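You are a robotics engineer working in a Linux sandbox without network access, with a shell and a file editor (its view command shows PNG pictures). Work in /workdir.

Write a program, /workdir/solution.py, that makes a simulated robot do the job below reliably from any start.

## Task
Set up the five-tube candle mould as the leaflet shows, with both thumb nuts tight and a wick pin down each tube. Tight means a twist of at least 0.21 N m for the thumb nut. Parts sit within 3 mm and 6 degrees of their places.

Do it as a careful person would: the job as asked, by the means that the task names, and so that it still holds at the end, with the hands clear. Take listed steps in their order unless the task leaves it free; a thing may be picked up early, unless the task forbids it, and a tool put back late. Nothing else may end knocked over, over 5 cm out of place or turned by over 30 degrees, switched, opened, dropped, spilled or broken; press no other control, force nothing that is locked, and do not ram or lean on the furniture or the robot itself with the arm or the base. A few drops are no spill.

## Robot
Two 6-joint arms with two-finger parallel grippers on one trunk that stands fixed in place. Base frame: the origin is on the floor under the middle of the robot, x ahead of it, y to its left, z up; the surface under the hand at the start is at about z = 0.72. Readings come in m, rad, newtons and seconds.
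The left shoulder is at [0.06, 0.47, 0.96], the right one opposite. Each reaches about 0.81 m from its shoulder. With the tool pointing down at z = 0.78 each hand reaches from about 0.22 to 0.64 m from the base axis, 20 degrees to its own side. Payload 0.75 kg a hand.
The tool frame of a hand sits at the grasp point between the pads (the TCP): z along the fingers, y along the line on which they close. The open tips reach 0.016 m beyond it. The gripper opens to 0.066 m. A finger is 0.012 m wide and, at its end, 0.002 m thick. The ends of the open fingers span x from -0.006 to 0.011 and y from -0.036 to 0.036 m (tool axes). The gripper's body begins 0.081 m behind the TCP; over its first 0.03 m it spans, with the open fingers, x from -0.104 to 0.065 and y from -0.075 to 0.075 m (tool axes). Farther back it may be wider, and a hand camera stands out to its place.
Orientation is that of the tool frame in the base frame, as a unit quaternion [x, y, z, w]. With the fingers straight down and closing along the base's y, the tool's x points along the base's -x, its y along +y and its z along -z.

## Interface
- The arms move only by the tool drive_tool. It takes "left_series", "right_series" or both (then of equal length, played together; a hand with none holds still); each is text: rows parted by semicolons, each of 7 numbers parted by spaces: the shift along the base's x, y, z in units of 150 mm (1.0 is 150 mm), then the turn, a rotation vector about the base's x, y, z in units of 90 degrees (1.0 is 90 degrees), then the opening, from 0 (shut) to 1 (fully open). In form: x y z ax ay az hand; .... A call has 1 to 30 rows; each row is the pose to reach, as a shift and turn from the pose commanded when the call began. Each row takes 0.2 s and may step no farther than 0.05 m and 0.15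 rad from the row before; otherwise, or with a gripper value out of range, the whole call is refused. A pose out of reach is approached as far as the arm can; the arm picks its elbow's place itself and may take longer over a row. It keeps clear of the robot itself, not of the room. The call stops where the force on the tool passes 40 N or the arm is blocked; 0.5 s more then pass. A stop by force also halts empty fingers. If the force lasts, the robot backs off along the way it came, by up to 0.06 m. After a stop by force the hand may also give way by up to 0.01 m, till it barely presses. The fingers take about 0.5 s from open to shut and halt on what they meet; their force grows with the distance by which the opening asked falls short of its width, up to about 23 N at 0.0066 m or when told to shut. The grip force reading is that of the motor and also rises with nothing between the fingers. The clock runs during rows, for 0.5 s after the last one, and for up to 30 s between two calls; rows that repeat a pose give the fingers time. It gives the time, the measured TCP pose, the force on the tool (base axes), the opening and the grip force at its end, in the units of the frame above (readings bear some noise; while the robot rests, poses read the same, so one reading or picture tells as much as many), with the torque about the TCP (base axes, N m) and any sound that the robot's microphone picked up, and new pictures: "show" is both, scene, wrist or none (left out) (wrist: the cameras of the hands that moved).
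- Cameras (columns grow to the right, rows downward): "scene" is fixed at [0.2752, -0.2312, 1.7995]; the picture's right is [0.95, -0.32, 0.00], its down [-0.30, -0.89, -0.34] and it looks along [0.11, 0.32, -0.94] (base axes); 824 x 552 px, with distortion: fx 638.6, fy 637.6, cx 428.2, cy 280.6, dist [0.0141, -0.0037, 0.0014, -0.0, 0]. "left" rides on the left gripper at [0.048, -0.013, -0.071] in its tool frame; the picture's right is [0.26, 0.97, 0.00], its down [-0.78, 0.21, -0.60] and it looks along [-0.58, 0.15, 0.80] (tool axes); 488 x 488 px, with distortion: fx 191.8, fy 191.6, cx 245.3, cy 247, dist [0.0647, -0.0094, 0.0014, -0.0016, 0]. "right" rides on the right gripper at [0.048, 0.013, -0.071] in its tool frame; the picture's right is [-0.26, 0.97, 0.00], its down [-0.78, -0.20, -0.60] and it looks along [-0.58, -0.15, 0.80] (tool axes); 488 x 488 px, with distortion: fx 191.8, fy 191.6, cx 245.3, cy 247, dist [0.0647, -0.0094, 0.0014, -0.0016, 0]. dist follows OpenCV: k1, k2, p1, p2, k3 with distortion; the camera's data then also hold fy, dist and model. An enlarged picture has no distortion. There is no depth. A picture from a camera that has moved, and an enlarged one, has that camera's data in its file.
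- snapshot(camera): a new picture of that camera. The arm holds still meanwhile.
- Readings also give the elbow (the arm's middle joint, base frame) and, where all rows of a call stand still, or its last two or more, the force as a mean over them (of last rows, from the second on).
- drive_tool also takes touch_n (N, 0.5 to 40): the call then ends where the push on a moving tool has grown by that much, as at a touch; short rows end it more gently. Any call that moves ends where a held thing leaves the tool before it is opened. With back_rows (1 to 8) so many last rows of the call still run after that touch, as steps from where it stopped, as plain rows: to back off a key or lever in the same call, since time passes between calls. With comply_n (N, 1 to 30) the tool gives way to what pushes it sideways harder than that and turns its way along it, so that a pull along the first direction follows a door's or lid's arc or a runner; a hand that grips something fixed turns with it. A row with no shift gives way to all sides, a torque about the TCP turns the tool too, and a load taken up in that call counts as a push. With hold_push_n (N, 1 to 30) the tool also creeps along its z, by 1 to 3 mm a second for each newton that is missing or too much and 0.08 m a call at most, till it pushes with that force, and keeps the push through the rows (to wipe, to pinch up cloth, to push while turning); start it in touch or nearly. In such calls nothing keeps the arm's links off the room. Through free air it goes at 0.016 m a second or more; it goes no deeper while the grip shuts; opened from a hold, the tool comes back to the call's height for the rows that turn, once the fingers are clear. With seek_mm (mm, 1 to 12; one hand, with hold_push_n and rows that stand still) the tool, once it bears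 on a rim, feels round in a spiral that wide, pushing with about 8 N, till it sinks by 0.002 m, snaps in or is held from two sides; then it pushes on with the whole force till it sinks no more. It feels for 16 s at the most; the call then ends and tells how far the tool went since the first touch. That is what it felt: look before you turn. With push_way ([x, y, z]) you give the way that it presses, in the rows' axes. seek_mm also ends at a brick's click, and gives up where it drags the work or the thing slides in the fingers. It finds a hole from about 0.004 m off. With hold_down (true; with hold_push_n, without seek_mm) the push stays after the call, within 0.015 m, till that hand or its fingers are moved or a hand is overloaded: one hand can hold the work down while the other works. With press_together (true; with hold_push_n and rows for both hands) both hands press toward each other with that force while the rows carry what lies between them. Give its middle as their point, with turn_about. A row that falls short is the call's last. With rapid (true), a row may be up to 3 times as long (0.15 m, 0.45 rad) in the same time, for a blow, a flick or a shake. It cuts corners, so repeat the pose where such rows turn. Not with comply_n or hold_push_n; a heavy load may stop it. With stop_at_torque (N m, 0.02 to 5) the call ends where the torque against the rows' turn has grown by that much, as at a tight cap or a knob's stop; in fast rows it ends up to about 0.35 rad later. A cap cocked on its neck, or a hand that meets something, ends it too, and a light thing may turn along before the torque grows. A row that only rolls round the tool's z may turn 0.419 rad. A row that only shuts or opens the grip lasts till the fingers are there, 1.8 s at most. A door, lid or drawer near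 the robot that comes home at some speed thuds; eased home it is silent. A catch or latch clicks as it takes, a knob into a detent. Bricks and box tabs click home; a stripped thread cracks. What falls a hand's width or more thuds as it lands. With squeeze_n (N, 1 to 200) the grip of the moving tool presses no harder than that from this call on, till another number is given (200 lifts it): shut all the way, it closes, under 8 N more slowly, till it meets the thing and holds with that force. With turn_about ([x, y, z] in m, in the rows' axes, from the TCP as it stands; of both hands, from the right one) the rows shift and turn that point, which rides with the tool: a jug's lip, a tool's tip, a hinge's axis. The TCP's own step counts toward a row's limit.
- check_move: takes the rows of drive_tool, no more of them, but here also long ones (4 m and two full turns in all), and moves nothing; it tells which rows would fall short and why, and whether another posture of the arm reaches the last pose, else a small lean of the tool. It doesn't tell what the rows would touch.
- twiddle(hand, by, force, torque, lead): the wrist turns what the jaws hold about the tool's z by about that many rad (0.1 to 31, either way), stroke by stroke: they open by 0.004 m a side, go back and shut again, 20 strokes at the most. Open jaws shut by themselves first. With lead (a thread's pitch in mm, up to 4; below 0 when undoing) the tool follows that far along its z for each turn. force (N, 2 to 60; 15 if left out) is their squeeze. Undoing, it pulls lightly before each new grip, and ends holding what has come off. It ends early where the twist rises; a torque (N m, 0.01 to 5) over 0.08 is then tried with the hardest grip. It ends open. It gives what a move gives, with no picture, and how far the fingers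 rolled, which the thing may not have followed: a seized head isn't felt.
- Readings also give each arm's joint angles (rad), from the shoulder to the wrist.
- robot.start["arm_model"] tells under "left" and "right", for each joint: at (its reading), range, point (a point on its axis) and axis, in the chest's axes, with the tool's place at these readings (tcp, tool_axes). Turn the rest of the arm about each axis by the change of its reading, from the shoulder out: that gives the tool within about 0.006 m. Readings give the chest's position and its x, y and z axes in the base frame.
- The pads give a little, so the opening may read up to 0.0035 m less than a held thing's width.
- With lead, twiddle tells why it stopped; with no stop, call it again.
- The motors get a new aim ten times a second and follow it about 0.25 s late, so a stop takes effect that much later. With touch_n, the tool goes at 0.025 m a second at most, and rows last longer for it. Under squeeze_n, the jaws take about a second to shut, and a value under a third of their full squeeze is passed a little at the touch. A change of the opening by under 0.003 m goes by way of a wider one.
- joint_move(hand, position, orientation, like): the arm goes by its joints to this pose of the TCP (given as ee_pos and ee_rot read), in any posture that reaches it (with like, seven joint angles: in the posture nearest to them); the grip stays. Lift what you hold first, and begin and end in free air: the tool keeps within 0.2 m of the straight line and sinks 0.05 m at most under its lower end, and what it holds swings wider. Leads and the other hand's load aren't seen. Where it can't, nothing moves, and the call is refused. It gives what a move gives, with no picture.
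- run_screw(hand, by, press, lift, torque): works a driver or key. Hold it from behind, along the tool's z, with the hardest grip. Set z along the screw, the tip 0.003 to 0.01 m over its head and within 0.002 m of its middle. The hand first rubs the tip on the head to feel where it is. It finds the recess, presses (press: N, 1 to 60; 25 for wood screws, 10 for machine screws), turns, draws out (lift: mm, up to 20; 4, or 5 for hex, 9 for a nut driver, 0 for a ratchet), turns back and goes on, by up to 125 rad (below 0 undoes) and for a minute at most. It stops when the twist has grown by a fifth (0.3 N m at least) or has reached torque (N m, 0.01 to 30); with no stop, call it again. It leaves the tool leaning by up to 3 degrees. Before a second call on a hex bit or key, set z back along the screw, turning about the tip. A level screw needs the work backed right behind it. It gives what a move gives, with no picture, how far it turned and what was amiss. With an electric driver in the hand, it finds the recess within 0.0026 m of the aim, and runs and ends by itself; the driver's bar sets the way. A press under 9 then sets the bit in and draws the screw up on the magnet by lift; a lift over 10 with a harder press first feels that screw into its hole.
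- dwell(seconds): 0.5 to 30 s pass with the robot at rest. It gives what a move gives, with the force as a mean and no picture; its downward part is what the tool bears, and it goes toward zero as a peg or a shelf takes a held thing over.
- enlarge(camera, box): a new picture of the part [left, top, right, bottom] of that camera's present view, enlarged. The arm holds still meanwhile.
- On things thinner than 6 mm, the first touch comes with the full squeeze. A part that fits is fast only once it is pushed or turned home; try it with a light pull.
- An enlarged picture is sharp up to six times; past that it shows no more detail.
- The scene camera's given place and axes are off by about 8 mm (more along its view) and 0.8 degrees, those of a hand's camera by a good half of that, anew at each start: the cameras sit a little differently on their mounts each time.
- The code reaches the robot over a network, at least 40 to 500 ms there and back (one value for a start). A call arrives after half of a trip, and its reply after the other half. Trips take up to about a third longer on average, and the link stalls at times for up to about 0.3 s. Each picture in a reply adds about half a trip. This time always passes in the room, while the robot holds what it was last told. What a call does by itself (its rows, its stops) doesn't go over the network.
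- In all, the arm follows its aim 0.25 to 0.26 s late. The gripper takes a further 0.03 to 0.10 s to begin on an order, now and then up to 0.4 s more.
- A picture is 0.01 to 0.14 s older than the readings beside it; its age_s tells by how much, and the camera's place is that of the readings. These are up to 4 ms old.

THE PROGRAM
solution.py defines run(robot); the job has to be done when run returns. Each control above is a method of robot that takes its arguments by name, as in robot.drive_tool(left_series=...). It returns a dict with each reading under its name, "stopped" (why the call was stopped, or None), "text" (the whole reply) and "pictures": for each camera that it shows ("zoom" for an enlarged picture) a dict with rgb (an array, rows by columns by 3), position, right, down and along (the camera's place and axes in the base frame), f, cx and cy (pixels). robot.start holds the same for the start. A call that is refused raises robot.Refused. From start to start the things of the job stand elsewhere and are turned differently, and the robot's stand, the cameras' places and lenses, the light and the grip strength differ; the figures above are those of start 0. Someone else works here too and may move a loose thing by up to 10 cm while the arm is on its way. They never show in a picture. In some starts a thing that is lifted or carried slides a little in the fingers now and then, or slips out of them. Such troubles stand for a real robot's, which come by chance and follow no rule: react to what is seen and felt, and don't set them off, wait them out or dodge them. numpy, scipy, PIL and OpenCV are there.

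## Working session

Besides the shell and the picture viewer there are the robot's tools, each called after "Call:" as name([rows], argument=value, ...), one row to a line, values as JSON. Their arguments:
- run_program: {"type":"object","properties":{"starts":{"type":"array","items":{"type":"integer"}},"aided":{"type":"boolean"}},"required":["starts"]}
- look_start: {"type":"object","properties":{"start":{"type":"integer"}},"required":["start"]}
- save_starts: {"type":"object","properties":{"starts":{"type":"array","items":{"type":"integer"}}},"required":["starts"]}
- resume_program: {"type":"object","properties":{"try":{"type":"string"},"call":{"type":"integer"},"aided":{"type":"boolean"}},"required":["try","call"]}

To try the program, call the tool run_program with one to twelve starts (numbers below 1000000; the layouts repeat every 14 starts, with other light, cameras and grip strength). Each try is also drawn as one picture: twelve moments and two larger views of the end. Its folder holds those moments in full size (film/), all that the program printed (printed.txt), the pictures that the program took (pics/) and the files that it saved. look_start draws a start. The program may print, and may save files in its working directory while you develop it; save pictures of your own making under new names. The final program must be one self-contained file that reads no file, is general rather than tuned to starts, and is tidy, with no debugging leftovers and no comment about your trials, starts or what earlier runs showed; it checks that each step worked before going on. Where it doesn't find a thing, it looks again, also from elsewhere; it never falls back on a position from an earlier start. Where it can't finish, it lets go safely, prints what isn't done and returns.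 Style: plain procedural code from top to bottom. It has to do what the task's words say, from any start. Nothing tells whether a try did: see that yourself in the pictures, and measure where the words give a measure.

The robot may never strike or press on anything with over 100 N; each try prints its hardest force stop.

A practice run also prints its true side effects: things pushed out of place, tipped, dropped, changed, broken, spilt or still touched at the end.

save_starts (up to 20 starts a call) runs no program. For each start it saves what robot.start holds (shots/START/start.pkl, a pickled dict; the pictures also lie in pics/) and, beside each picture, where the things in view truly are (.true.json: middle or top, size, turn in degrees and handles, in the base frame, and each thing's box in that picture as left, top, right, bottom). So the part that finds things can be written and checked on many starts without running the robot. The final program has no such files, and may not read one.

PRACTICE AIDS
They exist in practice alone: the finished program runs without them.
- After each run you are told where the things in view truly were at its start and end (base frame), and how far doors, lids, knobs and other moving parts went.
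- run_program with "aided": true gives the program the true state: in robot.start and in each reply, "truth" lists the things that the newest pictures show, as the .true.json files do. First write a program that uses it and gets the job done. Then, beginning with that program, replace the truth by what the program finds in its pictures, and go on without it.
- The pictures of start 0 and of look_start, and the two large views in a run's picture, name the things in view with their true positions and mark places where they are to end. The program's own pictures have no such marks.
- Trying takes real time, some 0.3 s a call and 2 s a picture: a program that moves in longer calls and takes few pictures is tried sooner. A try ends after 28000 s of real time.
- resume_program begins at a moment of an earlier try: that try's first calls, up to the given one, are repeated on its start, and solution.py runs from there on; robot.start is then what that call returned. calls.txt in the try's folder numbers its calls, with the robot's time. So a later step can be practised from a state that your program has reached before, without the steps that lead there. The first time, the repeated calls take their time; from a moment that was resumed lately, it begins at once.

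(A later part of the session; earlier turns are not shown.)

```bash
cd /workdir; cat src/50_find.py src/60_calibrate.py src/70_plan.py
```

```text
# ---------------------------------------------------------------- finding things on the table

COUNT = {"base": 1, "trough": 1, "bar": 1, "rack": 1, "block": 1, "cup": 4, "seal": 5, "nut": 2, "tube": 5, "pin": 5}

# Range of hue (degrees) and of saturation by which a kind of thing is known.
COLOURS = {"base": (170, 300, 0.0, 0.6), "trough": (80, 175, 0.07, 1), "bar": (255, 335, 0.05, 1),
           "rack": (10, 70, 0.0, 1), "block": (10, 70, 0.0, 1), "cup": (0, 45, 0.0, 1), "seal": (335, 375, 0.4, 1),
           "pin": (195, 250, 0.2, 1), "nut": (34, 75, 0.0, 1), "tube": (0, 360, 0.0, 0.3)}

# The ways a thing can rest: its pose over a point of the table, and the height of its clearest edges.
RESTS = {kind: [(np.eye(4), height)] for kind, height in (
    ("base", 16), ("trough", 22), ("bar", 22), ("rack", 20), ("block", 50), ("cup", 35), ("seal", 30), ("nut", 14),
    ("tube", 80))}
RESTS["pin"] = [(shift(z=4), 126)]


def colour_mask(rgb, kind):
    low, high, pale, strong = COLOURS[kind]
    hue, saturation, value = cv2.split(cv2.cvtColor(rgb.astype("f4") / 255, cv2.COLOR_RGB2HSV))
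    tinted = ((hue - low) % 360 <= high - low) & (saturation >= pale) & (saturation <= strong) & (value > 0.02)
    washed_out = (value > 0.93) & (saturation < 0.1) & (kind in ("bar", "nut", "rack", "block"))
    return tinted | washed_out | (value < 0.6) & (saturation < 0.1) & (value > 0.02) & (kind == "base")


def top_view(pic, z, step):
    """The picture laid onto a level plane (rows along x, columns along y), and the points of its pixels."""
    x, y = np.meshgrid(np.arange(130, 880, step), np.arange(-600, 680, step), indexing="ij")
    points = np.dstack([x, y, np.full(x.shape, z)])
    pixel = norm(points[len(x) // 2].mean(0) - pic["pose"][:3, 3]) / pic["f"]
    smooth = cv2.GaussianBlur(pic["rgb"], (0, 0), max(0.3, 0.35 * step / pixel))
    return cv2.remap(smooth, project(pic, points).astype("f4"), None, cv2.INTER_LINEAR), points


def candidates(pic, kind, rest, height, known, n):
    """The n likeliest poses of a thing that rests in the given way, by edges that no known thing explains."""
    form, z = SHAPES[kind], WORLD["table"] + height
    step = 2.5 if COUNT[kind] == 1 else 1.0
    view, points = top_view(pic, z, step)
    field = edge_directions(view, 0.7)
    for thing in known:
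        edges = visible_edges(pic, SHAPES[thing["kind"]], thing["pose"])
        ends = np.stack([apply(thing["pose"], edges[:, :3] + s * edges[:, 3:]) for s in (-2, 2)], 1)
        cells = (onto_plane(pic, project(pic, ends), z) - points[0, 0])[..., 1::-1] / step
        cv2.polylines(field, list(cells.round().astype("i4")), False, (0, 0), 2)
    edges = outline(form, apply(inv(rest), [0, 0, 1000.0]) + 0.01)
    edges = edges[np.abs(apply(rest, edges[:, :3])[:, 2] - height) < 5.5]
    half = int(np.abs(apply(rest, edges[:, :3])[:, :2]).max() * 1.25 / step) + 2
    if COUNT[kind] == 1:
        yaws = np.arange(90) * (4 if kind in ("rack", "block") else 2)
    else:
        yaws = [0] if abs(rest[2, 2]) > 0.9 else np.arange(60) * 6
    colour = colour_mask(view, kind).astype("f4")
    best, best_yaw = np.full(colour.shape, -1, "f4"), np.zeros(colour.shape)
    for yaw in np.multiply(yaws, DEG):
        T = turn("z", yaw) @ rest
        cells = (apply(T, edges[:, :3])[:, :2] / step + half).round().astype("i4")
        dx, dy = (edges[:, 3:] @ T[:2, :3].T).T
        kernel = np.zeros((3, 2 * half + 1, 2 * half + 1), "f4")
        np.add.at(kernel[0], tuple(cells.T), (dx * dx - dy * dy) / len(cells))
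        np.add.at(kernel[1], tuple(cells.T), -2 * dx * dy / len(cells))
        cv2.fillConvexPoly(kernel[2], cv2.convexHull(cells[:, ::-1].copy()), 1)
        share = cv2.filter2D(colour, -1, kernel[2] / kernel[2].sum())
        votes = sum(cv2.filter2D(field[..., i], -1, kernel[i]) for i in (0, 1)) * np.minimum(0.3 + 1.4 * share, 1)
        best_yaw[votes > best] = yaw
        best = np.maximum(best, votes)
    peaks = np.argwhere((best == maximum_filter(best, 15)) & (best > 0.25))
    peaks = sorted(map(tuple, peaks), key=lambda p: -best[p])[:n]
    return [shift(*points[p][:2], WORLD["table"]) @ turn("z", best_yaw[p]) @ rest for p in peaks]


def of_kind(kind):
    return [t for t in THINGS if t["kind"] == kind]


def loose(kind=None):
    return [t for t in THINGS if t["slot"] is None and kind in (None, t["kind"])]


def besides(thing):
    return [t for t in THINGS if t is not thing]


def base_pose():
    return of_kind("base")[0]["pose"]


def mould_shape():
    return merged([(t["kind"], t["seat"]) for t in THINGS if t["slot"] is not None])


def set_base(pose):
    for thing in THINGS:
        if thing["slot"] is not None:
            thing["pose"] = pose @ thing["seat"]


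def overlaps(kind, pose):
    """Whether a thing at this pose would reach into a known one."""
    points = points_of(kind, pose)
    for other in THINGS:
        if {kind, other["kind"]} not in ({"tube", "rack"}, {"pin", "block"}):
            local = apply(inv(other["pose"]), points) + [0, 0, 3]
            if any(((local @ s[:, :3].T + s[:, 3]).max(1) < -2).sum() > 3 for s in SHAPES[other["kind"]]["solids"]):
                return True
    return False


def rest_doubt(kind, pose, across, up):
    """How far the pose of a thing that rests on the table may be off."""
    lean = 1.0 if kind == "pin" else 0.15
    spin = 8 if kind == "nut" else 1.5
    middle = shift(*points_of(kind, pose).mean(0))
    return spread(across, across, up, lean, lean, spin, inv(pose) @ middle)


def take_stock(pic):
    """Check the loose things that the picture should show, and search it for those that are missing."""
    for thing in loose():
        form = SHAPES[thing["kind"]]
        if len(visible_edges(pic, form, thing["pose"], besides(thing))) > 0.45 * len(form["edges"]):
            found = fit([pic], form, thing["pose"], rest_doubt(thing["kind"], thing["pose"], 2.5, 1.5), besides(thing), 8)
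            thing["pose"] = found["pose"]
            if found["score"] < 0.48:
                THINGS[:] = besides(thing)
    for kind, count in COUNT.items():
        for rest, height in RESTS[kind]:
            if len(of_kind(kind)) < count:
                fits = [fit([pic], SHAPES[kind], T, rest_doubt(kind, T, 2, 2.5), THINGS, 8)
                        for T in candidates(pic, kind, rest, height, THINGS, count + 7)]
                for found in sorted(fits, key=lambda f: -f["score"]):
                    if len(of_kind(kind)) < count and found["score"] > 0.48 and not overlaps(kind, found["pose"]):
                        THINGS.append({"kind": kind, "pose": found["pose"], "slot": None})


def table_points():
    x, y = np.meshgrid(np.arange(190, 780, 15), np.arange(-480, 570, 15))
    return np.c_[x.ravel(), y.ravel(), np.full(x.size, WORLD["table"] + 20)]


def overview():
    for hand in HANDS:
        park(hand)
    WORLD["overview"] = mosaic("scene", table_points(), 3)
    return WORLD["overview"]


def survey():
    take_stock(overview())


# ---------------------------------------------------------------- calibrating on the mould base
# The unknowns are the base's place and turn, and for each arm six joint offsets and the camera's seat.

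ARM_SPREAD = np.r_[np.array([1.2, 0.5, 0.8, 3, 0.8, 3]) * DEG, 5, 5, 5, np.full(3, 0.35 * DEG)]


def calibration_views(hand, base, n):
    """Joint angles, well above the table, from which the hand's camera sees the base in the most varied ways."""
    q = np.random.default_rng(0).uniform(JOINT_LOW + 0.1, JOINT_HIGH - 0.1, (150000, 6))
    tool = forward(hand, q)
    seen = (inv(tool @ ARM[hand]["mount"]) @ base @ [0, 0, 30, 1])[:, :3]
    height = lowest(tool, FULL_GAP)
    usable = ((height > CLEAR_HEIGHT + 25) & (height < 300) & (tool[:, 0, 3] > 210) & (tool[:, 0, 3] < 580)
              & (np.abs(tool[:, 1, 3]) < 480) & (tool[:, 2, 2] < -0.72)
              & (np.abs(seen[:, 0]) < 0.4 * seen[:, 2]) & (np.abs(seen[:, 1] + 0.35 * seen[:, 2]) < 0.22 * seen[:, 2]))
    chosen = np.flatnonzero(usable)[:400]
    gains = []
    for i in chosen:
        J = adjoint(inv(base) @ tool[i]) @ np.c_[jacobian(hand, q[i]), np.eye(6)] * ARM_SPREAD
        J = np.c_[J, np.eye(6)[:, [0, 1, 2, 5]] * [10, 10, 10, 0.02]] * np.array([1, 1, 1, 150, 150, 150])[:, None]
        gains.append(J.T @ J * (800 / norm(seen[i])) ** 2)
    known, views = np.eye(16), []
    for _ in range(min(n, len(gains))):
        best = np.linalg.slogdet(known + gains)[1].argmax()
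        known = known + gains[best]
        gains[best] = gains[best] * 0
        views.append(q[chosen[best]])
    return sorted(views, key=lambda view: view[5])


def solve_calibration(sightings, base):
    """Set the arms' calibration from sightings of the base and the fingertips, and give the base's pose."""
    scale = np.r_[15, 15, 8, 2 * DEG, ARM_SPREAD, ARM_SPREAD]
    terms = []
    for hand, what, pic, found in sightings:
        in_camera = inv(pic["pose"]) @ found["pose"]
        cov = inv(found["info"] + 1e-6 * np.eye(6)) + spread(0.25, 0.25, 0.25, 0.06, 0.06, 0.06, inv(in_camera))
        terms.append((hand, what, pic["read"], in_camera, inv(np.linalg.cholesky(cov))))

    def adopt(x):
        x = x * scale
        for hand, part in zip(HANDS, (x[4:16], x[16:])):
            ARM[hand].update(offset=part[:6], remount=to_pose(part[6:]))
        return base @ shift(*x[:3]) @ turn("z", x[3])

    def misfit(x):
        pose, rows = adopt(x), [x]
        for hand, what, read, in_camera, weight in terms:
            arm = ARM[hand]
            camera = inv(pose) @ hand_camera(hand, read) if what == "base" else arm["mount"] @ arm["remount"]
            miss = weight @ to_vector(camera @ in_camera)
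            rows.append(miss / (1 + miss @ miss / 40) ** 0.25)
        return np.concatenate(rows)

    return adopt(least_squares(misfit, np.zeros(len(scale)), method="lm", ftol=1e-4).x)


def calibrate():
    """Find the base, then learn from views of it where the hands and the three cameras truly are."""
    pic = overview()
    guesses = candidates(pic, "base", np.eye(4), 16, [], 4)
    fits = [fit([pic], SHAPES["base"], T, spread(5, 5, 12, 1, 1, 1.5)) for T in guesses]
    if not fits or max(f["score"] for f in fits) < 0.45:
        raise Trouble("the mould base is not in sight")
    first = base = guesses[np.argmax([f["score"] for f in fits])]
    sightings = []
    for hand in HANDS:
        ARM[hand]["gap"], good = 50.0, 0
        for q in calibration_views(hand, base, 7):
            travel(hand, forward(hand, q))
            pic = look_at(hand, points_of("base", base), 40 if good < 2 else 20)
            doubt = spread(10, 10, 10, 3, 3, 3, inv(base) @ pic["pose"]) * (1 if good < 2 else 0.4)
            found = fit([pic], SHAPES["base"], base, doubt, draws=60)
            if found["score"] > 0.42:
                sightings.append((hand, "base", pic, found))
                good += 1
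            if sum(s[:2] == (hand, "tips") for s in sightings) < 3:
                tips = fingertips(finger_gap(hand))
                pic = dict(look_at(hand, apply(tool_pose(hand), tips["edges"][:, :3]), 5), screens=[])
                found = fit([pic], tips, pic["tool"], spread(5, 5, 5, 0.4, 0.4, 0.4), draws=40)
                if found["score"] > 0.55:
                    sightings.append((hand, "tips", pic, found))
            base = solve_calibration(sightings, first)
        park(hand)
        if good < 4:
            raise Trouble("the %s hand's camera can't make out the mould base" % hand)
    WORLD["table"] = base[2, 3]
    pic = look_at("scene", points_of("base", base), 40)
    found = fit([pic], SHAPES["base"], base, spread(12, 12, 12, 1, 1, 1), draws=60)
    WORLD["scene"] = base @ inv(found["pose"]) @ WORLD["scene"]
    THINGS.append({"kind": "base", "pose": base, "slot": 0, "seat": np.eye(4)})


# ---------------------------------------------------------------- planning how to take and set a part
# For each part: where along the base it goes and at what height, how far it slides into its seat and how
# well it must be lined up for that, its width between the fingers, and the height at which the pads take it.

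PARTS = {
    "seal": {"slots": SOCKETS, "seat": 10, "depth": 7, "play": 0.5, "width": 26, "hold": 15.5},
    "tube": {"slots": SOCKETS, "seat": 28, "depth": 12, "play": 0.5, "width": 24, "hold": 62},
    "trough": {"slots": (0,), "seat": 102.6, "depth": 45.5, "play": 0.7, "width": 48, "hold": 11},
    "bar": {"slots": (0,), "seat": 112.6, "depth": 35.5, "play": 0.7, "width": 18, "hold": 17},
    "nut": {"slots": POSTS, "seat": 134.6, "depth": 5.5, "play": 0.5, "width": 27.5, "hold": 9.5},
    "pin": {"slots": SOCKETS, "seat": 28.6, "depth": 106, "play": 0.9, "width": 13, "hold": 114},
}
THREAD, PITCH, TIGHT = 8.0, 1.25, 0.21
PAD = np.array([3.0, 0.0, 10.0])
TAKE_ROOM, LEAVE_ROOM = 14, 7
STAND_EDGE = (192, 846)  # x and z of the front edge of the robot's own stand, with a margin


def slot_pose(kind, slot):
    return base_pose() @ shift(slot, 0, PARTS[kind]["seat"])


def grasps(kind):
    """Tool poses in the part's frame that take it, and how awkward each is."""
    hold = PARTS[kind]["hold"]
    if COUNT[kind] == 1:
        rolls = range(-32, 33, 8) if kind == "bar" else range(-12, 13, 4)
        ways = [(x, tilt, roll) for x in range(-80, 81, 20) for tilt in range(-42, 43, 7) for roll in rolls]
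    else:
        ways = [(0, tilt, 0) for tilt in range(-60, 61, 6)]
    x, tilt, roll = np.array(ways, float).T
    height = hold + np.abs(tilt) / 30 + np.abs(roll) / 4 * (kind == "trough")
    poses = shift(x, 0, height) @ turn("x", roll * DEG) @ turn("y", tilt * DEG) @ DOWN @ shift(*-PAD)
    return poses, (x / (18 if kind == "bar" else 12)) ** 2 + (tilt / 20) ** 2 + np.abs(roll) / 4


def spins(kind):
    return turn("z", np.arange(0, 360, 180 if COUNT[kind] == 1 else 10) * DEG)


def clearance(hand, tool, gap, things):
    """The gap between the hand or forearm at each tool pose and the things on the table."""
    pieces = hand_pieces(gap)
    solids, corners = [hull(piece) for piece in pieces], np.vstack(pieces)
    points = np.vstack([points_of(t["kind"], t["pose"]) for t in things])
    points = points[np.unique(points // 3, axis=0, return_index=True)[1]]
    points = points[points[:, 2] > WORLD["table"] + 5]
    tall = points[points[:, 2] > WORLD["table"] + 100]
    elbows, wrists, _ = links(hand, inverse(hand, tool))
    gaps = []
    for T, elbow, wrist in zip(tool, elbows[:, :3, 3], wrists[:, :3, 3]):
        local = apply(inv(T), points)
        local = local[(np.abs(local - [-19, 0, -92]) < [105, 95, 128]).all(1)]
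        gap = min((local @ s[:, :3].T + s[:, 3]).max(1).min(initial=20) for s in solids)
        along = np.clip((tall - wrist) @ (elbow - wrist) / norm(elbow - wrist) ** 2, 0, 1)
        forearm = norm(tall - wrist - np.outer(along, elbow - wrist), axis=1).min() - 45
        body = apply(T, corners[corners[:, 2] < -65]) - [0, 0, WORLD["table"]]
        leaflet = (max(660, T[0, 3] + 20) + 0.7 * body[:, 2] - body[:, 0]).min()
        stand = (apply(T, corners)[:, ::2] - STAND_EDGE).max(1).min()
        gaps.append(min(gap, forearm, leaflet, stand, (body[:, 2].min() - 24) / 2))
    return np.array(gaps)


def pose_costs(hand, tool, kind, grasp, room, things, spare=1.0):
    """How bad each tool pose is for reach and clearance; infinite where it leaves less than spare mm."""
    gap = PARTS[kind]["width"] + room
    high = raised(tool, gap, points_of(kind, inv(grasp)))
    q, q_high = inverse(hand, tool), inverse(hand, shift(z=10) @ high)
    reach = np.minimum(joint_room(hand, q), joint_room(hand, q_high))
    usable = (reach > 0.03 * spare) & (np.abs(q - q_high).max(1) < 1.5) & (lowest(tool, gap) > spare)
    costs = np.full(len(tool), np.inf)
    if usable.any():
        free = clearance(hand, tool[usable], gap, things)
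        cramped = np.maximum(9 - free, 0) ** 2 / 6 + 8 * np.maximum(0.25 - reach[usable], 0)
        costs[usable] = np.where(free > spare, cramped + 0.1 * np.abs(q[usable][:, [3, 5]]).sum(1), np.inf)
    return costs


def plan(thing, target, source=None, later=()):
    """The best way for one hand to carry a part to a target pose, also with things that come later in place."""
    kind, best, things = thing["kind"], {"cost": np.inf}, besides(thing) + list(later)
    source = thing["pose"] if source is None else source
    poses, awkward = grasps(kind)
    for i in np.argsort(awkward):
        for hand in HANDS:
            if awkward[i] < best["cost"]:
                take, leave = source @ spins(kind) @ poses[i], target @ spins(kind) @ poses[i]
                if (joint_room(hand, inverse(hand, leave)) > 0).any():
                    taking = pose_costs(hand, take, kind, poses[i], TAKE_ROOM, things)
                    if awkward[i] + taking.min() < best["cost"]:
                        leaving = pose_costs(hand, shift(z=3) @ leave, kind, poses[i], LEAVE_ROOM, things)
                        cost = awkward[i] + taking.min() + leaving.min()
                        if cost < best["cost"]:
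                            best = {"cost": cost, "hand": hand, "take": take[taking.argmin()]}
    return best


def leave_pose(hand, target):
    """The best tool pose that sets the held part at the target, as it now lies in the fingers."""
    thing = ARM[hand]["held"]
    grasp = inv(thing["in_hand"])
    tools = target @ spins(thing["kind"]) @ grasp
    costs = pose_costs(hand, shift(z=3) @ tools, thing["kind"], grasp, LEAVE_ROOM, besides(thing), -1.5)
    if costs.min() == np.inf:
        raise Trouble("the %s hand can't set the %s down there" % (hand, thing["kind"]))
    return tools[costs.argmin()]


def plan_strokes(slot):
    """The hand, its grasp, and the angles from and to which it can best turn a nut on its post."""
    best = (-np.inf,)
    for hand in HANDS:
        for grasp, awkward in zip(*grasps("nut")):
            grasp = shift(z=0.5) @ grasp @ shift(x=PAD[0])
            tools = slot_pose("nut", slot) @ spins("nut") @ grasp
            usable = pose_costs(hand, shift(z=4) @ tools, "nut", grasp, TAKE_ROOM, [t for t in THINGS if t["kind"] != "nut"]) < np.inf
            q = inverse(hand, tools)
            onward = usable & np.roll(usable, -1) & (np.abs(np.roll(q, -1, 0) - q).max(1) < 0.45)
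            for first in np.flatnonzero(onward):
                steps = min(np.roll(onward, -first).argmin(), 28)
                if steps / (1 + awkward / 4) > best[0]:
                    best = (steps / (1 + awkward / 4), hand, grasp, (first + steps) * 10 * DEG, first * 10 * DEG)
    if len(best) == 1:
        raise Trouble("no hand can turn the nut")
    return best[1:]


def nearest_hand(pose):
    return min(HANDS, key=lambda hand: norm(pose[:2, 3] - ARM[hand]["shoulder"][:2]))


def free_spots(thing, hands, n):
    """Poses on bare table, well clear of other things, that the given hands reach most easily."""
    kind, step = thing["kind"], 5.0
    view, points = top_view(WORLD["overview"], WORLD["table"], step)
    inside = (points[..., 0] > 205) & (points[..., 0] < 630) & (np.abs(points[..., 1] - 40) < 460)
    tint = np.diff(np.log(view + 4.0), axis=2)
    bare = inside & (norm(tint - np.median(tint[inside], 0), axis=2) < 0.2) & (view.max(2) > 15)
    low, tall = bare.astype("u1"), np.ones(bare.shape, "u1")
    for other in besides(thing):
        corners = points_of(other["kind"], other["pose"])
        cells = cv2.convexHull(((corners - points[0, 0])[:, 1::-1] / step).round().astype("i4"))
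        cv2.fillConvexPoly(tall if corners[:, 2].max() > WORLD["table"] + 60 else low, cells, 0)
    low, tall = (cv2.distanceTransform(mask, cv2.DIST_L2, 5) * step for mask in (low, tall))
    far = sum(np.maximum(np.abs(norm(points[..., :2] - ARM[hand]["shoulder"][:2], axis=2) - 410) - 110, 0) for hand in hands)
    spots = []
    for yaw in np.arange(0, 180, 15 if COUNT[kind] == 1 else 180) * DEG:
        footprint = np.zeros((61, 61), "u1")
        cells = (points_of(kind, turn("z", yaw))[:, 1::-1] / step + 30).round().astype("i4")
        cv2.fillConvexPoly(footprint, cv2.convexHull(cells), 1)
        to_low, to_tall = cv2.erode(low, footprint), cv2.erode(tall, footprint)
        merit = np.minimum(to_low, 45) + np.minimum(to_tall, 60) + np.minimum(tall, 115) - far / 2
        merit = np.where(np.minimum(to_low, to_tall) >= 20, merit - norm(points - thing["pose"][:3, 3], axis=2) / 50, -1e3)
        for cell in map(tuple, np.argwhere((merit == maximum_filter(merit, 9)) & (merit > -1e3))):
            spots.append((merit[cell], shift(*points[cell]) @ turn("z", yaw)))
    return [pose for _, pose in sorted(spots, key=lambda spot: -spot[0])[:n]]


def open_slots(kind):
    taken = [t["slot"] for t in of_kind(kind)]
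    return sorted((s for s in PARTS[kind]["slots"] if s not in taken), key=lambda s: slot_pose(kind, s)[1, 3])


def plan_halt(thing, target, later=()):
    """The best way to set a part down so that it can be taken from there to the target.

    A pin can't stand on the table, so it halts in another hole of the bar.
    """
    best = {"cost": np.inf}
    if thing["kind"] == "pin":
        halts = [(slot_pose("pin", slot), slot) for slot in open_slots("pin")]
    else:
        halts = [(spot, None) for spot in free_spots(thing, {nearest_hand(thing["pose"]), nearest_hand(target)}, 8)]
    for spot, slot in halts:
        onward = plan(thing, target, spot, later)["cost"]
        if onward < best["cost"]:
            first = plan(thing, spot)
            if first["cost"] + onward < best["cost"]:
                best = dict(first, cost=first["cost"] + onward, spot=spot, slot=slot)
    return best
```

```bash
cd /workdir; cat src/80_handle.py src/90_run.py; cat tools/dev.py build.sh tools/ed.py tools/lg.sh tools/sm.sh
```

```text
# ---------------------------------------------------------------- taking and setting parts

def sight(hand, thing, doubt):
    """Fit a thing to a fresh picture of the hand's camera."""
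    pic = look_at(hand, points_of(thing["kind"], thing["pose"]), 28)
    return fit([pic], SHAPES[thing["kind"]], thing["pose"], doubt, besides(thing))


def sight_mould(hand, near):
    """Measure where the mould stands, as this hand sees it."""
    form, pose, held = mould_shape(), base_pose(), ARM[hand]["held"]
    if held:
        held["pose"] = tool_pose(hand) @ held["in_hand"]
    points = apply(pose, form["edges"][:, :3])
    pic = look_at(hand, points[norm(points[:, :2] - near[:2, 3], axis=1) < 130], 10)
    found = fit([pic], form, pose, spread(2, 2, 0.7, 0.15, 0.15, 0.6), loose())
    if found["score"] < 0.35:
        raise Trouble("the mould is not where it was")
    set_base(upright(found["pose"] @ inv(pose) @ near) @ inv(upright(near)) @ pose)


def sight_held(hand):
    """Measure how the part lies in the fingers."""
    thing = ARM[hand]["held"]
    check_grip(hand)
    pic = look_at(hand, points_of(thing["kind"], tool_pose(hand) @ thing["in_hand"]), 25)
    doubt = spread(1.5, 0.4, 1.5, 1, 3, 1, inv(thing["in_hand"]) @ shift(*PAD))
    for widen, draws in ((1, 24), (16, 120)):
        found = fit([pic], SHAPES[thing["kind"]], pic["tool"] @ thing["in_hand"], doubt * widen, draws=draws)
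        if found["score"] > 0.36:
            thing.update(pose=found["pose"], in_hand=inv(pic["tool"]) @ found["pose"])
            return
    raise Trouble("the %s can't be made out in the fingers" % thing["kind"])


def check_grip(hand):
    thing = ARM[hand]["held"]
    if finger_gap(hand) < PARTS[thing["kind"]]["width"] - 6:
        ARM[hand]["held"] = None
        THINGS[:] = besides(thing)
        raise Trouble("the %s is not in the fingers" % thing["kind"])


def seize(hand, thing, tool):
    """Shut the fingers on a part, looking for it again on the way down. Gives the tool's pose."""
    kind, arm = thing["kind"], ARM[hand]
    grasp, hold = inv(thing["pose"]) @ tool, apply(inv(thing["pose"]) @ tool, PAD)
    park(HANDS[hand == "left"])
    arm["gap"] = PARTS[kind]["width"] + TAKE_ROOM
    travel(hand, tool)
    for above, across in ((50, 4), (22, 1.5)):
        go(hand, shift(z=above + (kind == "tube") * 10) @ tool)
        found = sight(hand, thing, rest_doubt(kind, thing["pose"], across, 1))
        if found["score"] < 0.36:
            raise Trouble("the %s is not where it was" % kind)
        moved = apply(found["pose"], hold) - apply(tool, PAD)
        thing["pose"] = found["pose"]
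        tool = found["pose"] @ grasp if COUNT[kind] == 1 else shift(*moved) @ tool
    line_up(hand, tool, [PAD], 0, 1.0)
    in_hand = inv(tool_pose(hand)) @ thing["pose"]
    grip(hand, 0)
    thing.update(slot=None, in_hand=shift(y=-apply(in_hand, hold)[1]) @ in_hand)
    arm["held"] = thing
    check_grip(hand)
    return tool


def take(hand, thing, tool):
    tool = seize(hand, thing, tool)
    for above in (15, 35, 55) if thing["kind"] == "pin" else (25,):
        go(hand, shift(z=above) @ tool, 8)
    sight_held(hand)


def tool_for(hand, target, planned):
    """The tool pose nearest to the planned one that holds the part upright at the target."""
    thing = ARM[hand]["held"]
    yaw = yaw_of(inv(target) @ planned @ thing["in_hand"])
    if COUNT[thing["kind"]] == 1:
        yaw = np.pi * round(yaw / np.pi)
    return target @ turn("z", yaw) @ inv(thing["in_hand"])


def let_go(hand):
    """Take the push off, open the fingers a little and draw them up."""
    thing, arm = ARM[hand]["held"], ARM[hand]
    tool = tool_pose(hand)
    thing["pose"] = tool @ thing["in_hand"]
    go(hand, shift(z=2) @ tool)
    grip(hand, PARTS[thing["kind"]]["width"] + LEAVE_ROOM)
    arm["held"] = None
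    go(hand, shift(z=35) @ tool, 8)


def set_down(hand, spot):
    """Stand the held part on the table."""
    travel(hand, leave_pose(hand, spot))
    sight_held(hand)
    goal = tool_for(hand, spot, tool_pose(hand))
    go(hand, shift(z=12) @ goal)
    lower(hand, goal, [PAD])
    let_go(hand)


def lead_points(thing):
    """The points of the held part that enter first, in the tool's frame."""
    return apply(thing["in_hand"], [(x, 0, 0) for x in (POSTS if COUNT[thing["kind"]] == 1 else [0])])


def sight_seat(hand, slot, planned):
    """Measure the mould from just over the seat; a long part hides it, so then look past that from the side."""
    kind = ARM[hand]["held"]["kind"]
    entry = shift(z=PARTS[kind]["depth"]) @ aim_for(kind, slot)
    over = shift(z=22) @ tool_for(hand, entry, planned)
    if COUNT[kind] == 1:
        eye = (inv(base_pose()) @ over @ ARM[hand]["mount"])[1, 3]
        go(hand, shift(*-np.sign(eye) * max(110 - 2.5 * abs(eye), 0) * base_pose()[:2, 1]) @ over, 20)
    else:
        go(hand, over, 20)
    sight_mould(hand, entry)
    if COUNT[kind] == 1:
        go(hand, over, 20)


def aim_for(kind, slot):
    """Where a part has to be let go, given how those sit that guide it."""
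    target = shift(z=THREAD * (kind == "nut")) @ slot_pose(kind, slot)
    for guide in of_kind({"tube": "seal", "pin": "bar"}.get(kind)):
        if guide["slot"] == (slot if kind == "tube" else 0):
            target[:2, 3] += (guide["pose"] - slot_pose(guide["kind"], guide["slot"]))[:2, 3]
    return target


def check_seat(hand, thing, slot):
    """Look at a part that was let go; it counts as set in only where it sits true."""
    kind = thing["kind"]
    found = sight(hand, thing, spread(1, 1, 1.5, 0.7, 0.7, 8 if kind == "nut" else 0.5))
    if found["score"] < 0.5:
        found = max(found, sight(hand, thing, spread(2, 2, 3, 7, 7, 7)), key=lambda f: f["score"])
    thing["pose"] = found["pose"]
    off = inv(slot_pose(kind, slot)) @ found["pose"]
    hold = apply(off, [0, 0, PARTS[kind]["hold"]]) - [0, 0, PARTS[kind]["hold"]]
    if found["score"] < 0.36 or norm(hold[:2]) > 3 or not -5 < hold[2] < 2.5 or lean_of(off) > 4 * DEG:
        raise Trouble("the %s does not sit in its place" % kind)
    thing.update(slot=slot, seat=shift(z=-hold[2]) @ inv(base_pose()) @ found["pose"])


def set_in(hand, slot):
    """Put the held part into its seat in the mould; once it has entered, it is not pulled up again."""
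    thing = ARM[hand]["held"]
    kind, depth = thing["kind"], PARTS[thing["kind"]]["depth"]
    planned = leave_pose(hand, slot_pose(kind, slot))
    travel(hand, planned)
    sight_held(hand)
    for _ in range(3):
        sight_seat(hand, slot, planned)
        sight_held(hand)
        goal = tool_for(hand, aim_for(kind, slot), planned)
        line_up(hand, goal, lead_points(thing), depth + 2.5, PARTS[kind]["play"])
        if lower(hand, goal, lead_points(thing), (10, depth - 4)) < max(2.2, depth - 9):
            let_go(hand)
            return screw_down(thing, slot) if kind == "nut" else check_seat(hand, thing, slot)
        go(hand, shift(z=depth + 14) @ goal, 8)
    raise Trouble("the %s does not go in" % kind)


def push_home(thing, slot):
    """Take a fresh hold of a part that has stuck on its way in, and ease it down."""
    way = plan(thing, slot_pose(thing["kind"], slot))
    if way["cost"] == np.inf:
        raise Trouble("no hand gets at the %s" % thing["kind"])
    hand = way["hand"]
    seize(hand, thing, way["take"])
    goal = shift(z=(slot_pose(thing["kind"], slot) - thing["pose"])[2, 3]) @ tool_pose(hand)
    lower(hand, goal, lead_points(thing))
    let_go(hand)
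    check_seat(hand, thing, slot)


def swing(hand, grasp, angle, rise, pace, **options):
    """Turn the hand about the axis of the nut that it has, or would have, in this grasp."""
    take_bearings(hand)
    way = eased(abs(angle) / pace)
    tools = tool_pose(hand) @ inv(grasp) @ turn("z", way * angle) @ shift(z=way * rise) @ grasp
    return drive(hand, inverse(hand, tools), **options)


def screw_down(thing, slot):
    """Run a nut that stands on its post down the thread, till a fresh grip twice meets the full twist."""
    hand, grasp, start, end = plan_strokes(slot)
    park(HANDS[hand == "left"])
    ARM[hand]["gap"] = PARTS["nut"]["width"] + TAKE_ROOM
    height, stops = (thing["pose"] - slot_pose("nut", slot))[2, 3], 0
    travel(hand, slot_pose("nut", slot) @ turn("z", start) @ grasp)
    for _ in range(10 + int(1.5 * THREAD / PITCH * 2 * np.pi / (start - end))):
        go(hand, shift(z=height + 14) @ slot_pose("nut", slot) @ turn("z", start) @ grasp, 8)
        sight_mould(hand, slot_pose("nut", slot))
        thing["pose"] = shift(z=height) @ slot_pose("nut", slot)
        found = sight(hand, thing, spread(0.5, 0.5, 2, 0.7, 0.7, 10))
        if found["score"] < 0.36:
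            raise Trouble("the nut is not on its post")
        height = (found["pose"] - slot_pose("nut", slot))[2, 3]
        if stops >= 2 and height < 1.5:
            return check_seat(hand, thing, slot)
        if stops >= 5:
            raise Trouble("the nut binds on its thread")
        line_up(hand, shift(z=height) @ slot_pose("nut", slot) @ turn("z", start) @ grasp, [PAD], 0.5, 0.7)
        grip(hand, 0)
        go(hand, shift(z=-1.5) @ tool_pose(hand))
        angle, pace = (0.55, 0.02) if stops else (1.9, 0.07) if height < 2 else (np.inf, 0.11)
        angle = min(angle, start - end)
        advance = PITCH * angle / (2 * np.pi)
        stopped = swing(hand, grasp, -angle, -advance, pace, stop_at_torque=1.35 * TIGHT)
        stops = stops + 1 if "torque" in str(stopped) else 0
        height -= advance
        grip(hand, PARTS["nut"]["width"] + TAKE_ROOM)
        turned = start - yaw_of(inv(base_pose()) @ tool_pose(hand) @ inv(grasp))
        swing(hand, grasp, (turned + 0.5) % (2 * np.pi) - 0.5, 14, 0.13)
    raise Trouble("the nut does not get tight")


# ---------------------------------------------------------------- the job

def on_mould(thing):
    return (np.abs(points_of(thing["kind"], inv(base_pose()) @ thing["pose"])[:, :2]) < [140, 35]).all(1).any()


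def has_entered(thing, slot):
    off = inv(aim_for(thing["kind"], slot)) @ thing["pose"]
    return norm(off[:2, 3]) < 4 and -12 < off[2, 3] < PARTS[thing["kind"]]["depth"] - 2 and lean_of(off) < 8 * DEG


def move_to_halt(thing, way):
    take(way["hand"], thing, way["take"])
    if way["slot"] is None:
        set_down(way["hand"], way["spot"])
    else:
        set_in(way["hand"], way["slot"])
        thing["slot"] = None


def fit_one(kind):
    """Bring one more part of this kind into the mould, or at least nearer to it."""
    things = sorted(loose(kind), key=lambda t: -t["pose"][1, 3])
    things = [t for t in things if on_mould(t)] or things
    if not things:
        raise Trouble("no %s is in sight" % kind)
    slots = open_slots(kind)[::-1]
    for slot in slots:
        if kind not in ("seal", "pin") and has_entered(things[0], slot):
            return screw_down(things[0], slot) if kind == "nut" else push_home(things[0], slot)
    pairs = [(t, slots[0]) for t in things] if kind == "pin" else zip(things, slots)
    for way, thing, slot in sorted(((plan(t, slot_pose(kind, s)), t, s) for t, s in pairs), key=lambda p: p[0]["cost"]):
        if way["cost"] > 10:
            halt = plan_halt(thing, slot_pose(kind, slot))
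            if halt["cost"] + 3 < way["cost"]:
                return move_to_halt(thing, halt)
        if way["cost"] < np.inf:
            take(way["hand"], thing, way["take"])
            return set_in(way["hand"], slot)
    raise Trouble("no hand can bring the %s to its place" % kind)


def lay_ready():
    """Move the trough and the bar clear while the hands can still get at them past the tubes."""
    later = [{"kind": "tube", "pose": slot_pose("tube", slot)} for slot in SOCKETS]
    for thing in loose("trough") + loose("bar"):
        target = slot_pose(thing["kind"], 0)
        cost = plan(thing, target, later=later)["cost"]
        if cost > 10:
            halt = plan_halt(thing, target, later)
            if halt["cost"] < cost:
                move_to_halt(thing, halt)
        later.append({"kind": thing["kind"], "pose": target})


def run(robot):
    set_up(robot)
    calibrate()
    survey()
    troubles = 0
    for kind in PARTS:
        while open_slots(kind):
            try:
                if kind == "tube" and len(open_slots(kind)) == 5:
                    lay_ready()
                fit_one(kind)
            except Trouble as trouble:
                print("Trouble:", trouble)
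                troubles += 1
                if troubles > 4 or any(ARM[hand]["held"] for hand in HANDS):
                    return
                survey()
    for hand in HANDS:
        park(hand)


# ================================================================ DEV ONLY
import time, pickle, traceback, os
np.set_printoptions(precision=2, suppress=True, linewidth=220)
cv2.setNumThreads(1)
DEV = dict(n=0, calls=0, log=None, last=None, depth=0)
_print = print
def log(*a):
    DEV['log'].write('%4d %6.1f ' % (DEV['calls'], WORLD.get('readings', {}).get('t', 0)) + '  ' * DEV['depth'] + ' '.join(str(x) for x in a) + '\n'); DEV['log'].flush()
def print(*a):
    log('PRINT', *a); _print(*(str(x)[:100] for x in a))
def v6(T): return to_vector(T) * [1, 1, 1, 57.3, 57.3, 57.3]
def brief(x):
    if isinstance(x, dict) and 'kind' in x: return '%s@%s' % (x['kind'], x['pose'][:3, 3].round(0))
    if isinstance(x, np.ndarray) and x.shape == (4, 4): return '%s/%.0f' % (x[:3, 3].round(1), min(lean_of(x), np.pi - lean_of(x)) / DEG)
    if isinstance(x, dict): return '{%s}' % ' '.join('%s=%s' % (k, brief(v)) for k, v in x.items() if k in ('cost', 'hand', 'spot', 'score'))
    if isinstance(x, float): return '%.2f' % x
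    if isinstance(x, (list, tuple, np.ndarray)) and len(x) > 6: return '[%d]' % len(x)
    if isinstance(x, (list, tuple)): return '(%s)' % ' '.join(map(brief, x))
    return str(x)
def traced(name):
    f = globals().get(name)
    if f is None: return
    def g(*a, **k):
        log('>' + name, *map(brief, a)); DEV['depth'] += 1
        try: r = f(*a, **k)
        finally: DEV['depth'] -= 1
        if r is not None: log('<' + name, brief(r))
        return r
    globals()[name] = g
_call = call
def call(control, **k):
    r = _call(control, **k); DEV['calls'] += 1
    if control in ('drive_tool', 'twiddle', 'dwell'):
        h = k.get('hand') or ('left' if 'left_series' in k else 'right' if 'right_series' in k else DEV.get('h', 'left')); DEV['h'] = h
        A, T = aimed_pose(h), tool_pose(h)
        snd = [l for l in r['text'].replace('. ', '\n').split('\n') if any(w in l.lower() for w in ('sound', 'click', 'thud', 'crack', 'heard'))]
        log('  .', control[:2], h[0], T[:3, 3].round(1), 'e', (T - A)[:3, 3].round(1), v6(T @ inv(A))[3:].round(1), 'F', np.array(r[h + '_contact_force']).round(0), 'Mz', r[h + '_moment'][2], 'g %.1f' % finger_gap(h), 'f %.0f' % r[h + '_finger_force'], r['stopped'] or '', *snd)
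    return r
_fit = fit
def fit(pics, form, prior, cov, others=(), draws=24):
    r = _fit(pics, form, prior, cov, others, draws); pic = pics[0]
    if pic['rgb'].shape[1] < 900:
        DEV['n'] += 1; z = 1.5
        im = cv2.resize(pic['rgb'][..., ::-1], None, fx=z, fy=z, interpolation=cv2.INTER_CUBIC)
        for u in project(pic, apply(r['pose'], visible_edges(pic, form, r['pose'], others)[:, :3])):
            cv2.circle(im, tuple(int(v) for v in np.round(((u + .5) * z - .5) * 16)), 12, (0, 255, 255), -1, cv2.LINE_AA, 4)
        cv2.putText(im, '%d %.2f' % (DEV['n'], r['score']), (4, 26), 0, .9, (255, 0, 255), 2)
        cv2.imwrite('f%03d.jpg' % DEV['n'], im, [1, 85])
        pickle.dump(dict(pic={k: v for k, v in pic.items() if k != 'smooth'}, form=form, prior=prior, cov=cov, others=list(others), draws=draws, result=r), DEV['fits'])
        log('  fit f%03d score %.2f n %d d' % (DEV['n'], r['score'], r['count']), v6(inv(prior) @ r['pose']).round(1))
    return r
for _n in 'calibrate survey take set_in set_down sight_seat line_up lower let_go sight_held sight_mould plan_halt screw_down lay_ready park check_seat push_home plan_strokes free_hand look_around'.split(): traced(_n)
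_fit_one = fit_one
def fit_one(*a):
    pickle.dump(dict(ARM=ARM, THINGS=THINGS, WORLD={k: v for k, v in WORLD.items() if k not in ('robot', 'readings', 'overview')}), open('state%04d.pkl' % DEV['calls'], 'wb'))
    log('STEP', *a)
    return _fit_one(*a)
_run = run
def run(robot):
    DEV.update(log=open('log.txt', 'w'), fits=open('fits.pkl', 'wb'), n=0, calls=0, depth=0); t0 = time.time()
    try: globals().get('main', _run)(robot)
    except Exception: log(traceback.format_exc()); _print(traceback.format_exc()[-400:])
    for h in HANDS: log('CAL', h, ARM[h]['offset'] / DEG, v6(ARM[h]['remount']))
    for t in THINGS: log('THING', t['kind'], t['slot'], v6(t['pose']).round(1), v6(t['seat']).round(1) if t['slot'] is not None else '')
    _print('real %.0f cpu %.0f sim %.0f' % (time.time() - t0, time.process_time(), WORLD['readings']['t'])); DEV['fits'].close()
def restore(robot, run, n):
    st = pickle.load(open('/workdir/runs/%s/state%04d.pkl' % (run, n), 'rb'))
    ARM.update(st['ARM']); THINGS[:] = st['THINGS']; WORLD.update(st['WORLD']); WORLD.update(robot=robot, readings=dict(robot.start))
    if 'lenses' not in st: st['lenses'] = {c: robot.snapshot(camera=c)['pictures'][c] for c in ('scene', 'left', 'right')}; DEV['calls'] += 3
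    robot.start['pictures'] = st['lenses']
    for h in HANDS: take_bearings(h)
def load_fit(run, n):
    f = open('/workdir/runs/%s/fits.pkl' % run, 'rb')
    for i in range(n): d = pickle.load(f)
    return d
#!/bin/bash
cd /workdir
if [ "$1" = dev ]; then shift; cat src/*.py tools/dev.py "$@" > solution.py; else cat src/*.py > solution.py; fi
python3 -m py_compile solution.py && wc -l solution.py
def sub(f,a,b):
    f='/workdir/src/'+f; s=open(f).read(); assert a in s,(f,a); open(f,'w').write(s.replace(a,b))
def block(f,start,end,new):
    f='/workdir/src/'+f; s=open(f).read(); a=s.index(start); b=s.index(end,a+1) if end else len(s); open(f,'w').write(s[:a]+new+s[b:])
#!/bin/bash
# lg.sh run [from to]: log without moves, or with moves for a range of calls
f=/workdir/runs/$1/log.txt
if [ -n "$2" ]; then awk -v a=$2 -v b=$3 '$1>=a && $1<=b' $f | sed 's/  */ /g' | cut -c1-170; else grep -v '  \. \|>park\|>sight\|>line_up\|>lower\|>let_go' $f | sed 's/  */ /g' | cut -c1-130; fi
#!/bin/bash
for d in /workdir/runs/$1*; do echo -n "== $(basename $d): "; grep "STEP\|<lower\|PRINT\|>set_down" $d/log.txt | awk '{if($3=="STEP")printf "| %s %s:",$1,$4; else if($3=="<lower") printf " %.1f",$4; else if($3=="PRINT") printf " !"; else printf " (down)"}'; echo; done
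```

```bash
cd /workdir; tools/sm.sh 017 | cut -c1-420; ls runs/017_start30 | grep -v "^f[0-9]\|state" ; tools/lg.sh 017_start30 | tail -62 | grep -v THING
```

```text
== 017_start28: | 61 seal: -1.3| 96 seal: !
== 017_start29: | 61 seal: -0.1| 93 seal: -0.1| 126 seal: -0.5| 155 seal: -0.1| 189 seal: -0.5 (down) 1.5| 248 tube: -0.1| 280 tube: -0.1| 319 tube: 0.4| 357 tube: 1.5| 398 tube: 0.4| 440 trough: 1.1| 479 bar: !
== 017_start30: | 61 seal: -1.5| 90 seal: -0.9| 121 seal: -1.4| 150 seal: 0.4| 180 seal: 1.2| 212 tube: -1.1| 242 tube: -0.4| 276 tube: -0.2| 305 tube: -0.2| 334 tube: -0.4| 364 trough: 0.5| 402 bar: 0.8| 440 nut: 0.2| 609 nut: 5.9 0.4| 833 pin: !
== 017_start31: | 60 seal: -0.3| 97 seal: 5.7 5.7 2.2| 164 seal: -0.8| 193 seal: -0.3| 227 seal: (down) 0.1| 251 seal: -0.8 (down) 0.1| 311 tube: -1.7| 345 tube: -0.8| 390 tube: -0.8| 426 tube: 12.3 1.1| 479 tube: 11.0 -0.1| 530 trough: 0.9| 572 bar: 1.0| 613 nut: 1.2| 784 nut: 4.9 -0.7 !| 1011 nut: !| 1095 nut: !| 1174 nut: !| 1250 nut:| 1322 pin: -0.2| 1369 pin: 108.0 82.7 !
== 017_start32: | 61 seal: -1.0| 93 seal: -1.1| 121 seal: -0.8| 150 seal: -0.1| 180 seal: 7.7 -0.7| 222 tube: -0.5| 257 tube: -0.3| 288 tube: -0.8| 318 tube: 0.1| 353 tube: 0.0| 390 trough: 1.0| 427 bar: (down) -0.8| 452 bar: -0.0| 486 nut: -0.9 !| 833 nut:| 859 nut: -1.3| 1035 pin: !
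== 017_start34: | 60 seal: !| 75 seal: 0.1| 104 seal: 0.1| 141 seal: -0.2| 175 seal: -0.3| 207 seal: -0.9 ! ! (down) 0.4| 304 tube: -0.3| 339 tube: 0.4| 371 tube: 0.1| 406 tube: -1.1| 444 tube: -0.5| 475 trough: -0.1| 519 bar: !
== 017_start35: | 61 seal: -0.9| 96 seal: 0.7| 133 seal: 1.3| 165 seal: 0.6| 200 seal: 7.1 -1.2 (down) !
== 017_start36: | 62 seal: -0.5| 102 seal: 0.1| 134 seal: -0.7| 171 seal: -0.0| 204 seal: -0.4 (down) -0.7 (down) -0.3| 285 tube: !
== 017_start37: | 60 seal: 4.3 -1.9| 114 seal: -0.1| 144 seal: !| 159 seal: !| 173 seal: !| 187 seal: !| 201 seal: !
== 017_start38: | 59 seal: 0.3| 92 seal: -0.3| 131 seal: 0.2| 161 seal: 0.3| 195 seal: !| 206 seal: !| 214 seal: !| 222 seal: !| 230 seal: !
== 017_start40: | 60 seal: -0.3| 95 seal: -0.6| 126 seal: !| 141 seal: !
== 017_start41: | 59 seal: -0.7| 89 seal: -1.2| 119 seal: !| 134 seal: !| 148 seal: !| 162 seal: !| 176 seal: !
calls.txt
film
film.png
fits.pkl
log.txt
pics
printed.txt
solution.py
 712 1153.3 fit f155 score 0.54 n 105 d [-0.4 -0.6 -0.1 -0.2 0.1 8.1]
 723 1180.6 fit f156 score 0.64 n 189 d [ 0.1 -0.6 -0.1 -0.2 0.1 -0. ]
 724 1180.6 fit f157 score 0.54 n 105 d [-0.4 -0.6 0.1 -0.1 0.1 7.1]
 736 1208.0 fit f158 score 0.63 n 185 d [-0. -0.2 -0. -0.1 0.1 -0. ]
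 737 1208.0 fit f159 score 0.55 n 105 d [-0.2 -0.5 -0.2 -0. -0. 7.5]
 752 1237.3 fit f160 score 0.64 n 186 d [-0.3 -0.1 -0.3 -0.2 0. -0. ]
 753 1237.3 fit f161 score 0.57 n 105 d [-0.3 -0.7 0.2 -0.2 0.2 7.9]
 764 1258.2 fit f162 score 0.64 n 179 d [-0.2 -0.1 0. -0.1 0. -0.1]
 765 1258.2 fit f163 score 0.57 n 103 d [-0.2 -0.5 -0.2 0.1 0.1 -0.5]
 775 1276.3 fit f164 score 0.64 n 176 d [ 0. -0. -0. -0.1 0.1 -0.2]
 776 1276.3 fit f165 score 0.55 n 105 d [-0.5 -0.8 0.3 0.2 -0.3 6.3]
 786 1297.8 fit f166 score 0.63 n 170 d [ 0.3 0.5 -0.1 -0.2 0. -0.2]
 787 1297.8 fit f167 score 0.56 n 104 d [-0.3 -0.6 -0. 0.1 0.1 2. ]
 798 1310.2 fit f168 score 0.65 n 178 d [-0. -0.1 -0.1 -0.1 0. -0.1]
 799 1310.2 fit f169 score 0.61 n 104 d [-0.6 -0.6 1.2 -0.1 -0.7 0.6]
 809 1329.9 fit f170 score 0.63 n 159 d [ 0. -0.1 -0.1 -0.1 0. -0.3]
 810 1329.9 fit f171 score 0.57 n 104 d [-0.2 -0.7 -0.8 0.1 0.1 -0.7]
 820 1343.2 fit f172 score 0.64 n 169 d [ 0.5 0.3 -0. -0.1 0. -0.1]
 821 1343.2 fit f173 score 0.59 n 105 d [-0.2 -0.7 0.2 0.1 0. -6.7]
 831 1362.7 fit f174 score 0.62 n 173 d [-0.1 0.3 -0.3 -0.2 0. -0.3]
 832 1362.7 fit f175 score 0.58 n 104 d [-0.3 -0.7 0.2 -0. -0. -6.5]
 832 1362.7 >check_seat left nut@[320. 134. 856.] -120
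 833 1362.7 fit f176 score 0.58 n 104 d [-0.7 -0.7 0.6 0. -0.3 -1.1]
 833 1362.7 STEP pin
 833 1362.7 >plan_halt pin@[ 548. -110. 724.] [242.4 318.4 749.3]/0
 833 1362.7 <plan_halt {cost=16.41 hand=right spot=[304.8 171.1 749.3]/0}
 833 1362.7 >take left pin@[ 548. -110. 724.] [ 541.9 -102.5 842. ]/60
 837 1373.6 fit f177 score 0.63 n 93 d [ 2.1 1. 0. -0.2 -0.7 -0. ]
 839 1375.3 fit f178 score 0.64 n 95 d [ 0.3 -0.6 0.3 -0.2 -0. -0. ]
 847 1385.0 fit f179 score 0.51 n 26 d [ 1.7 -2.4 0.3 -0.9 -0.7 0. ]
 847 1385.0 >set_in left 80
 850 1392.5 fit f180 score 0.58 n 24 d [ 0.9 -1.6 -0. -0.8 -0.4 0. ]
 852 1393.4 fit f181 score 0.00 n 2 d [0. 0. 0. 0. 0. 0.]
 852 1393.4 PRINT Trouble: the mould is not where it was
 852 1393.4 CAL left [-0.88 -0.26 0.19 2.94 -0.29 -3.61] [-0.66 -3.03 -4.92 0.1 -0.26 -0.03]
 852 1393.4 CAL right [-0.77 -0.36 0.63 1.42 0.28 -1.93] [-1.37 2.34 3.11 0.54 0.21 -0.08]
```

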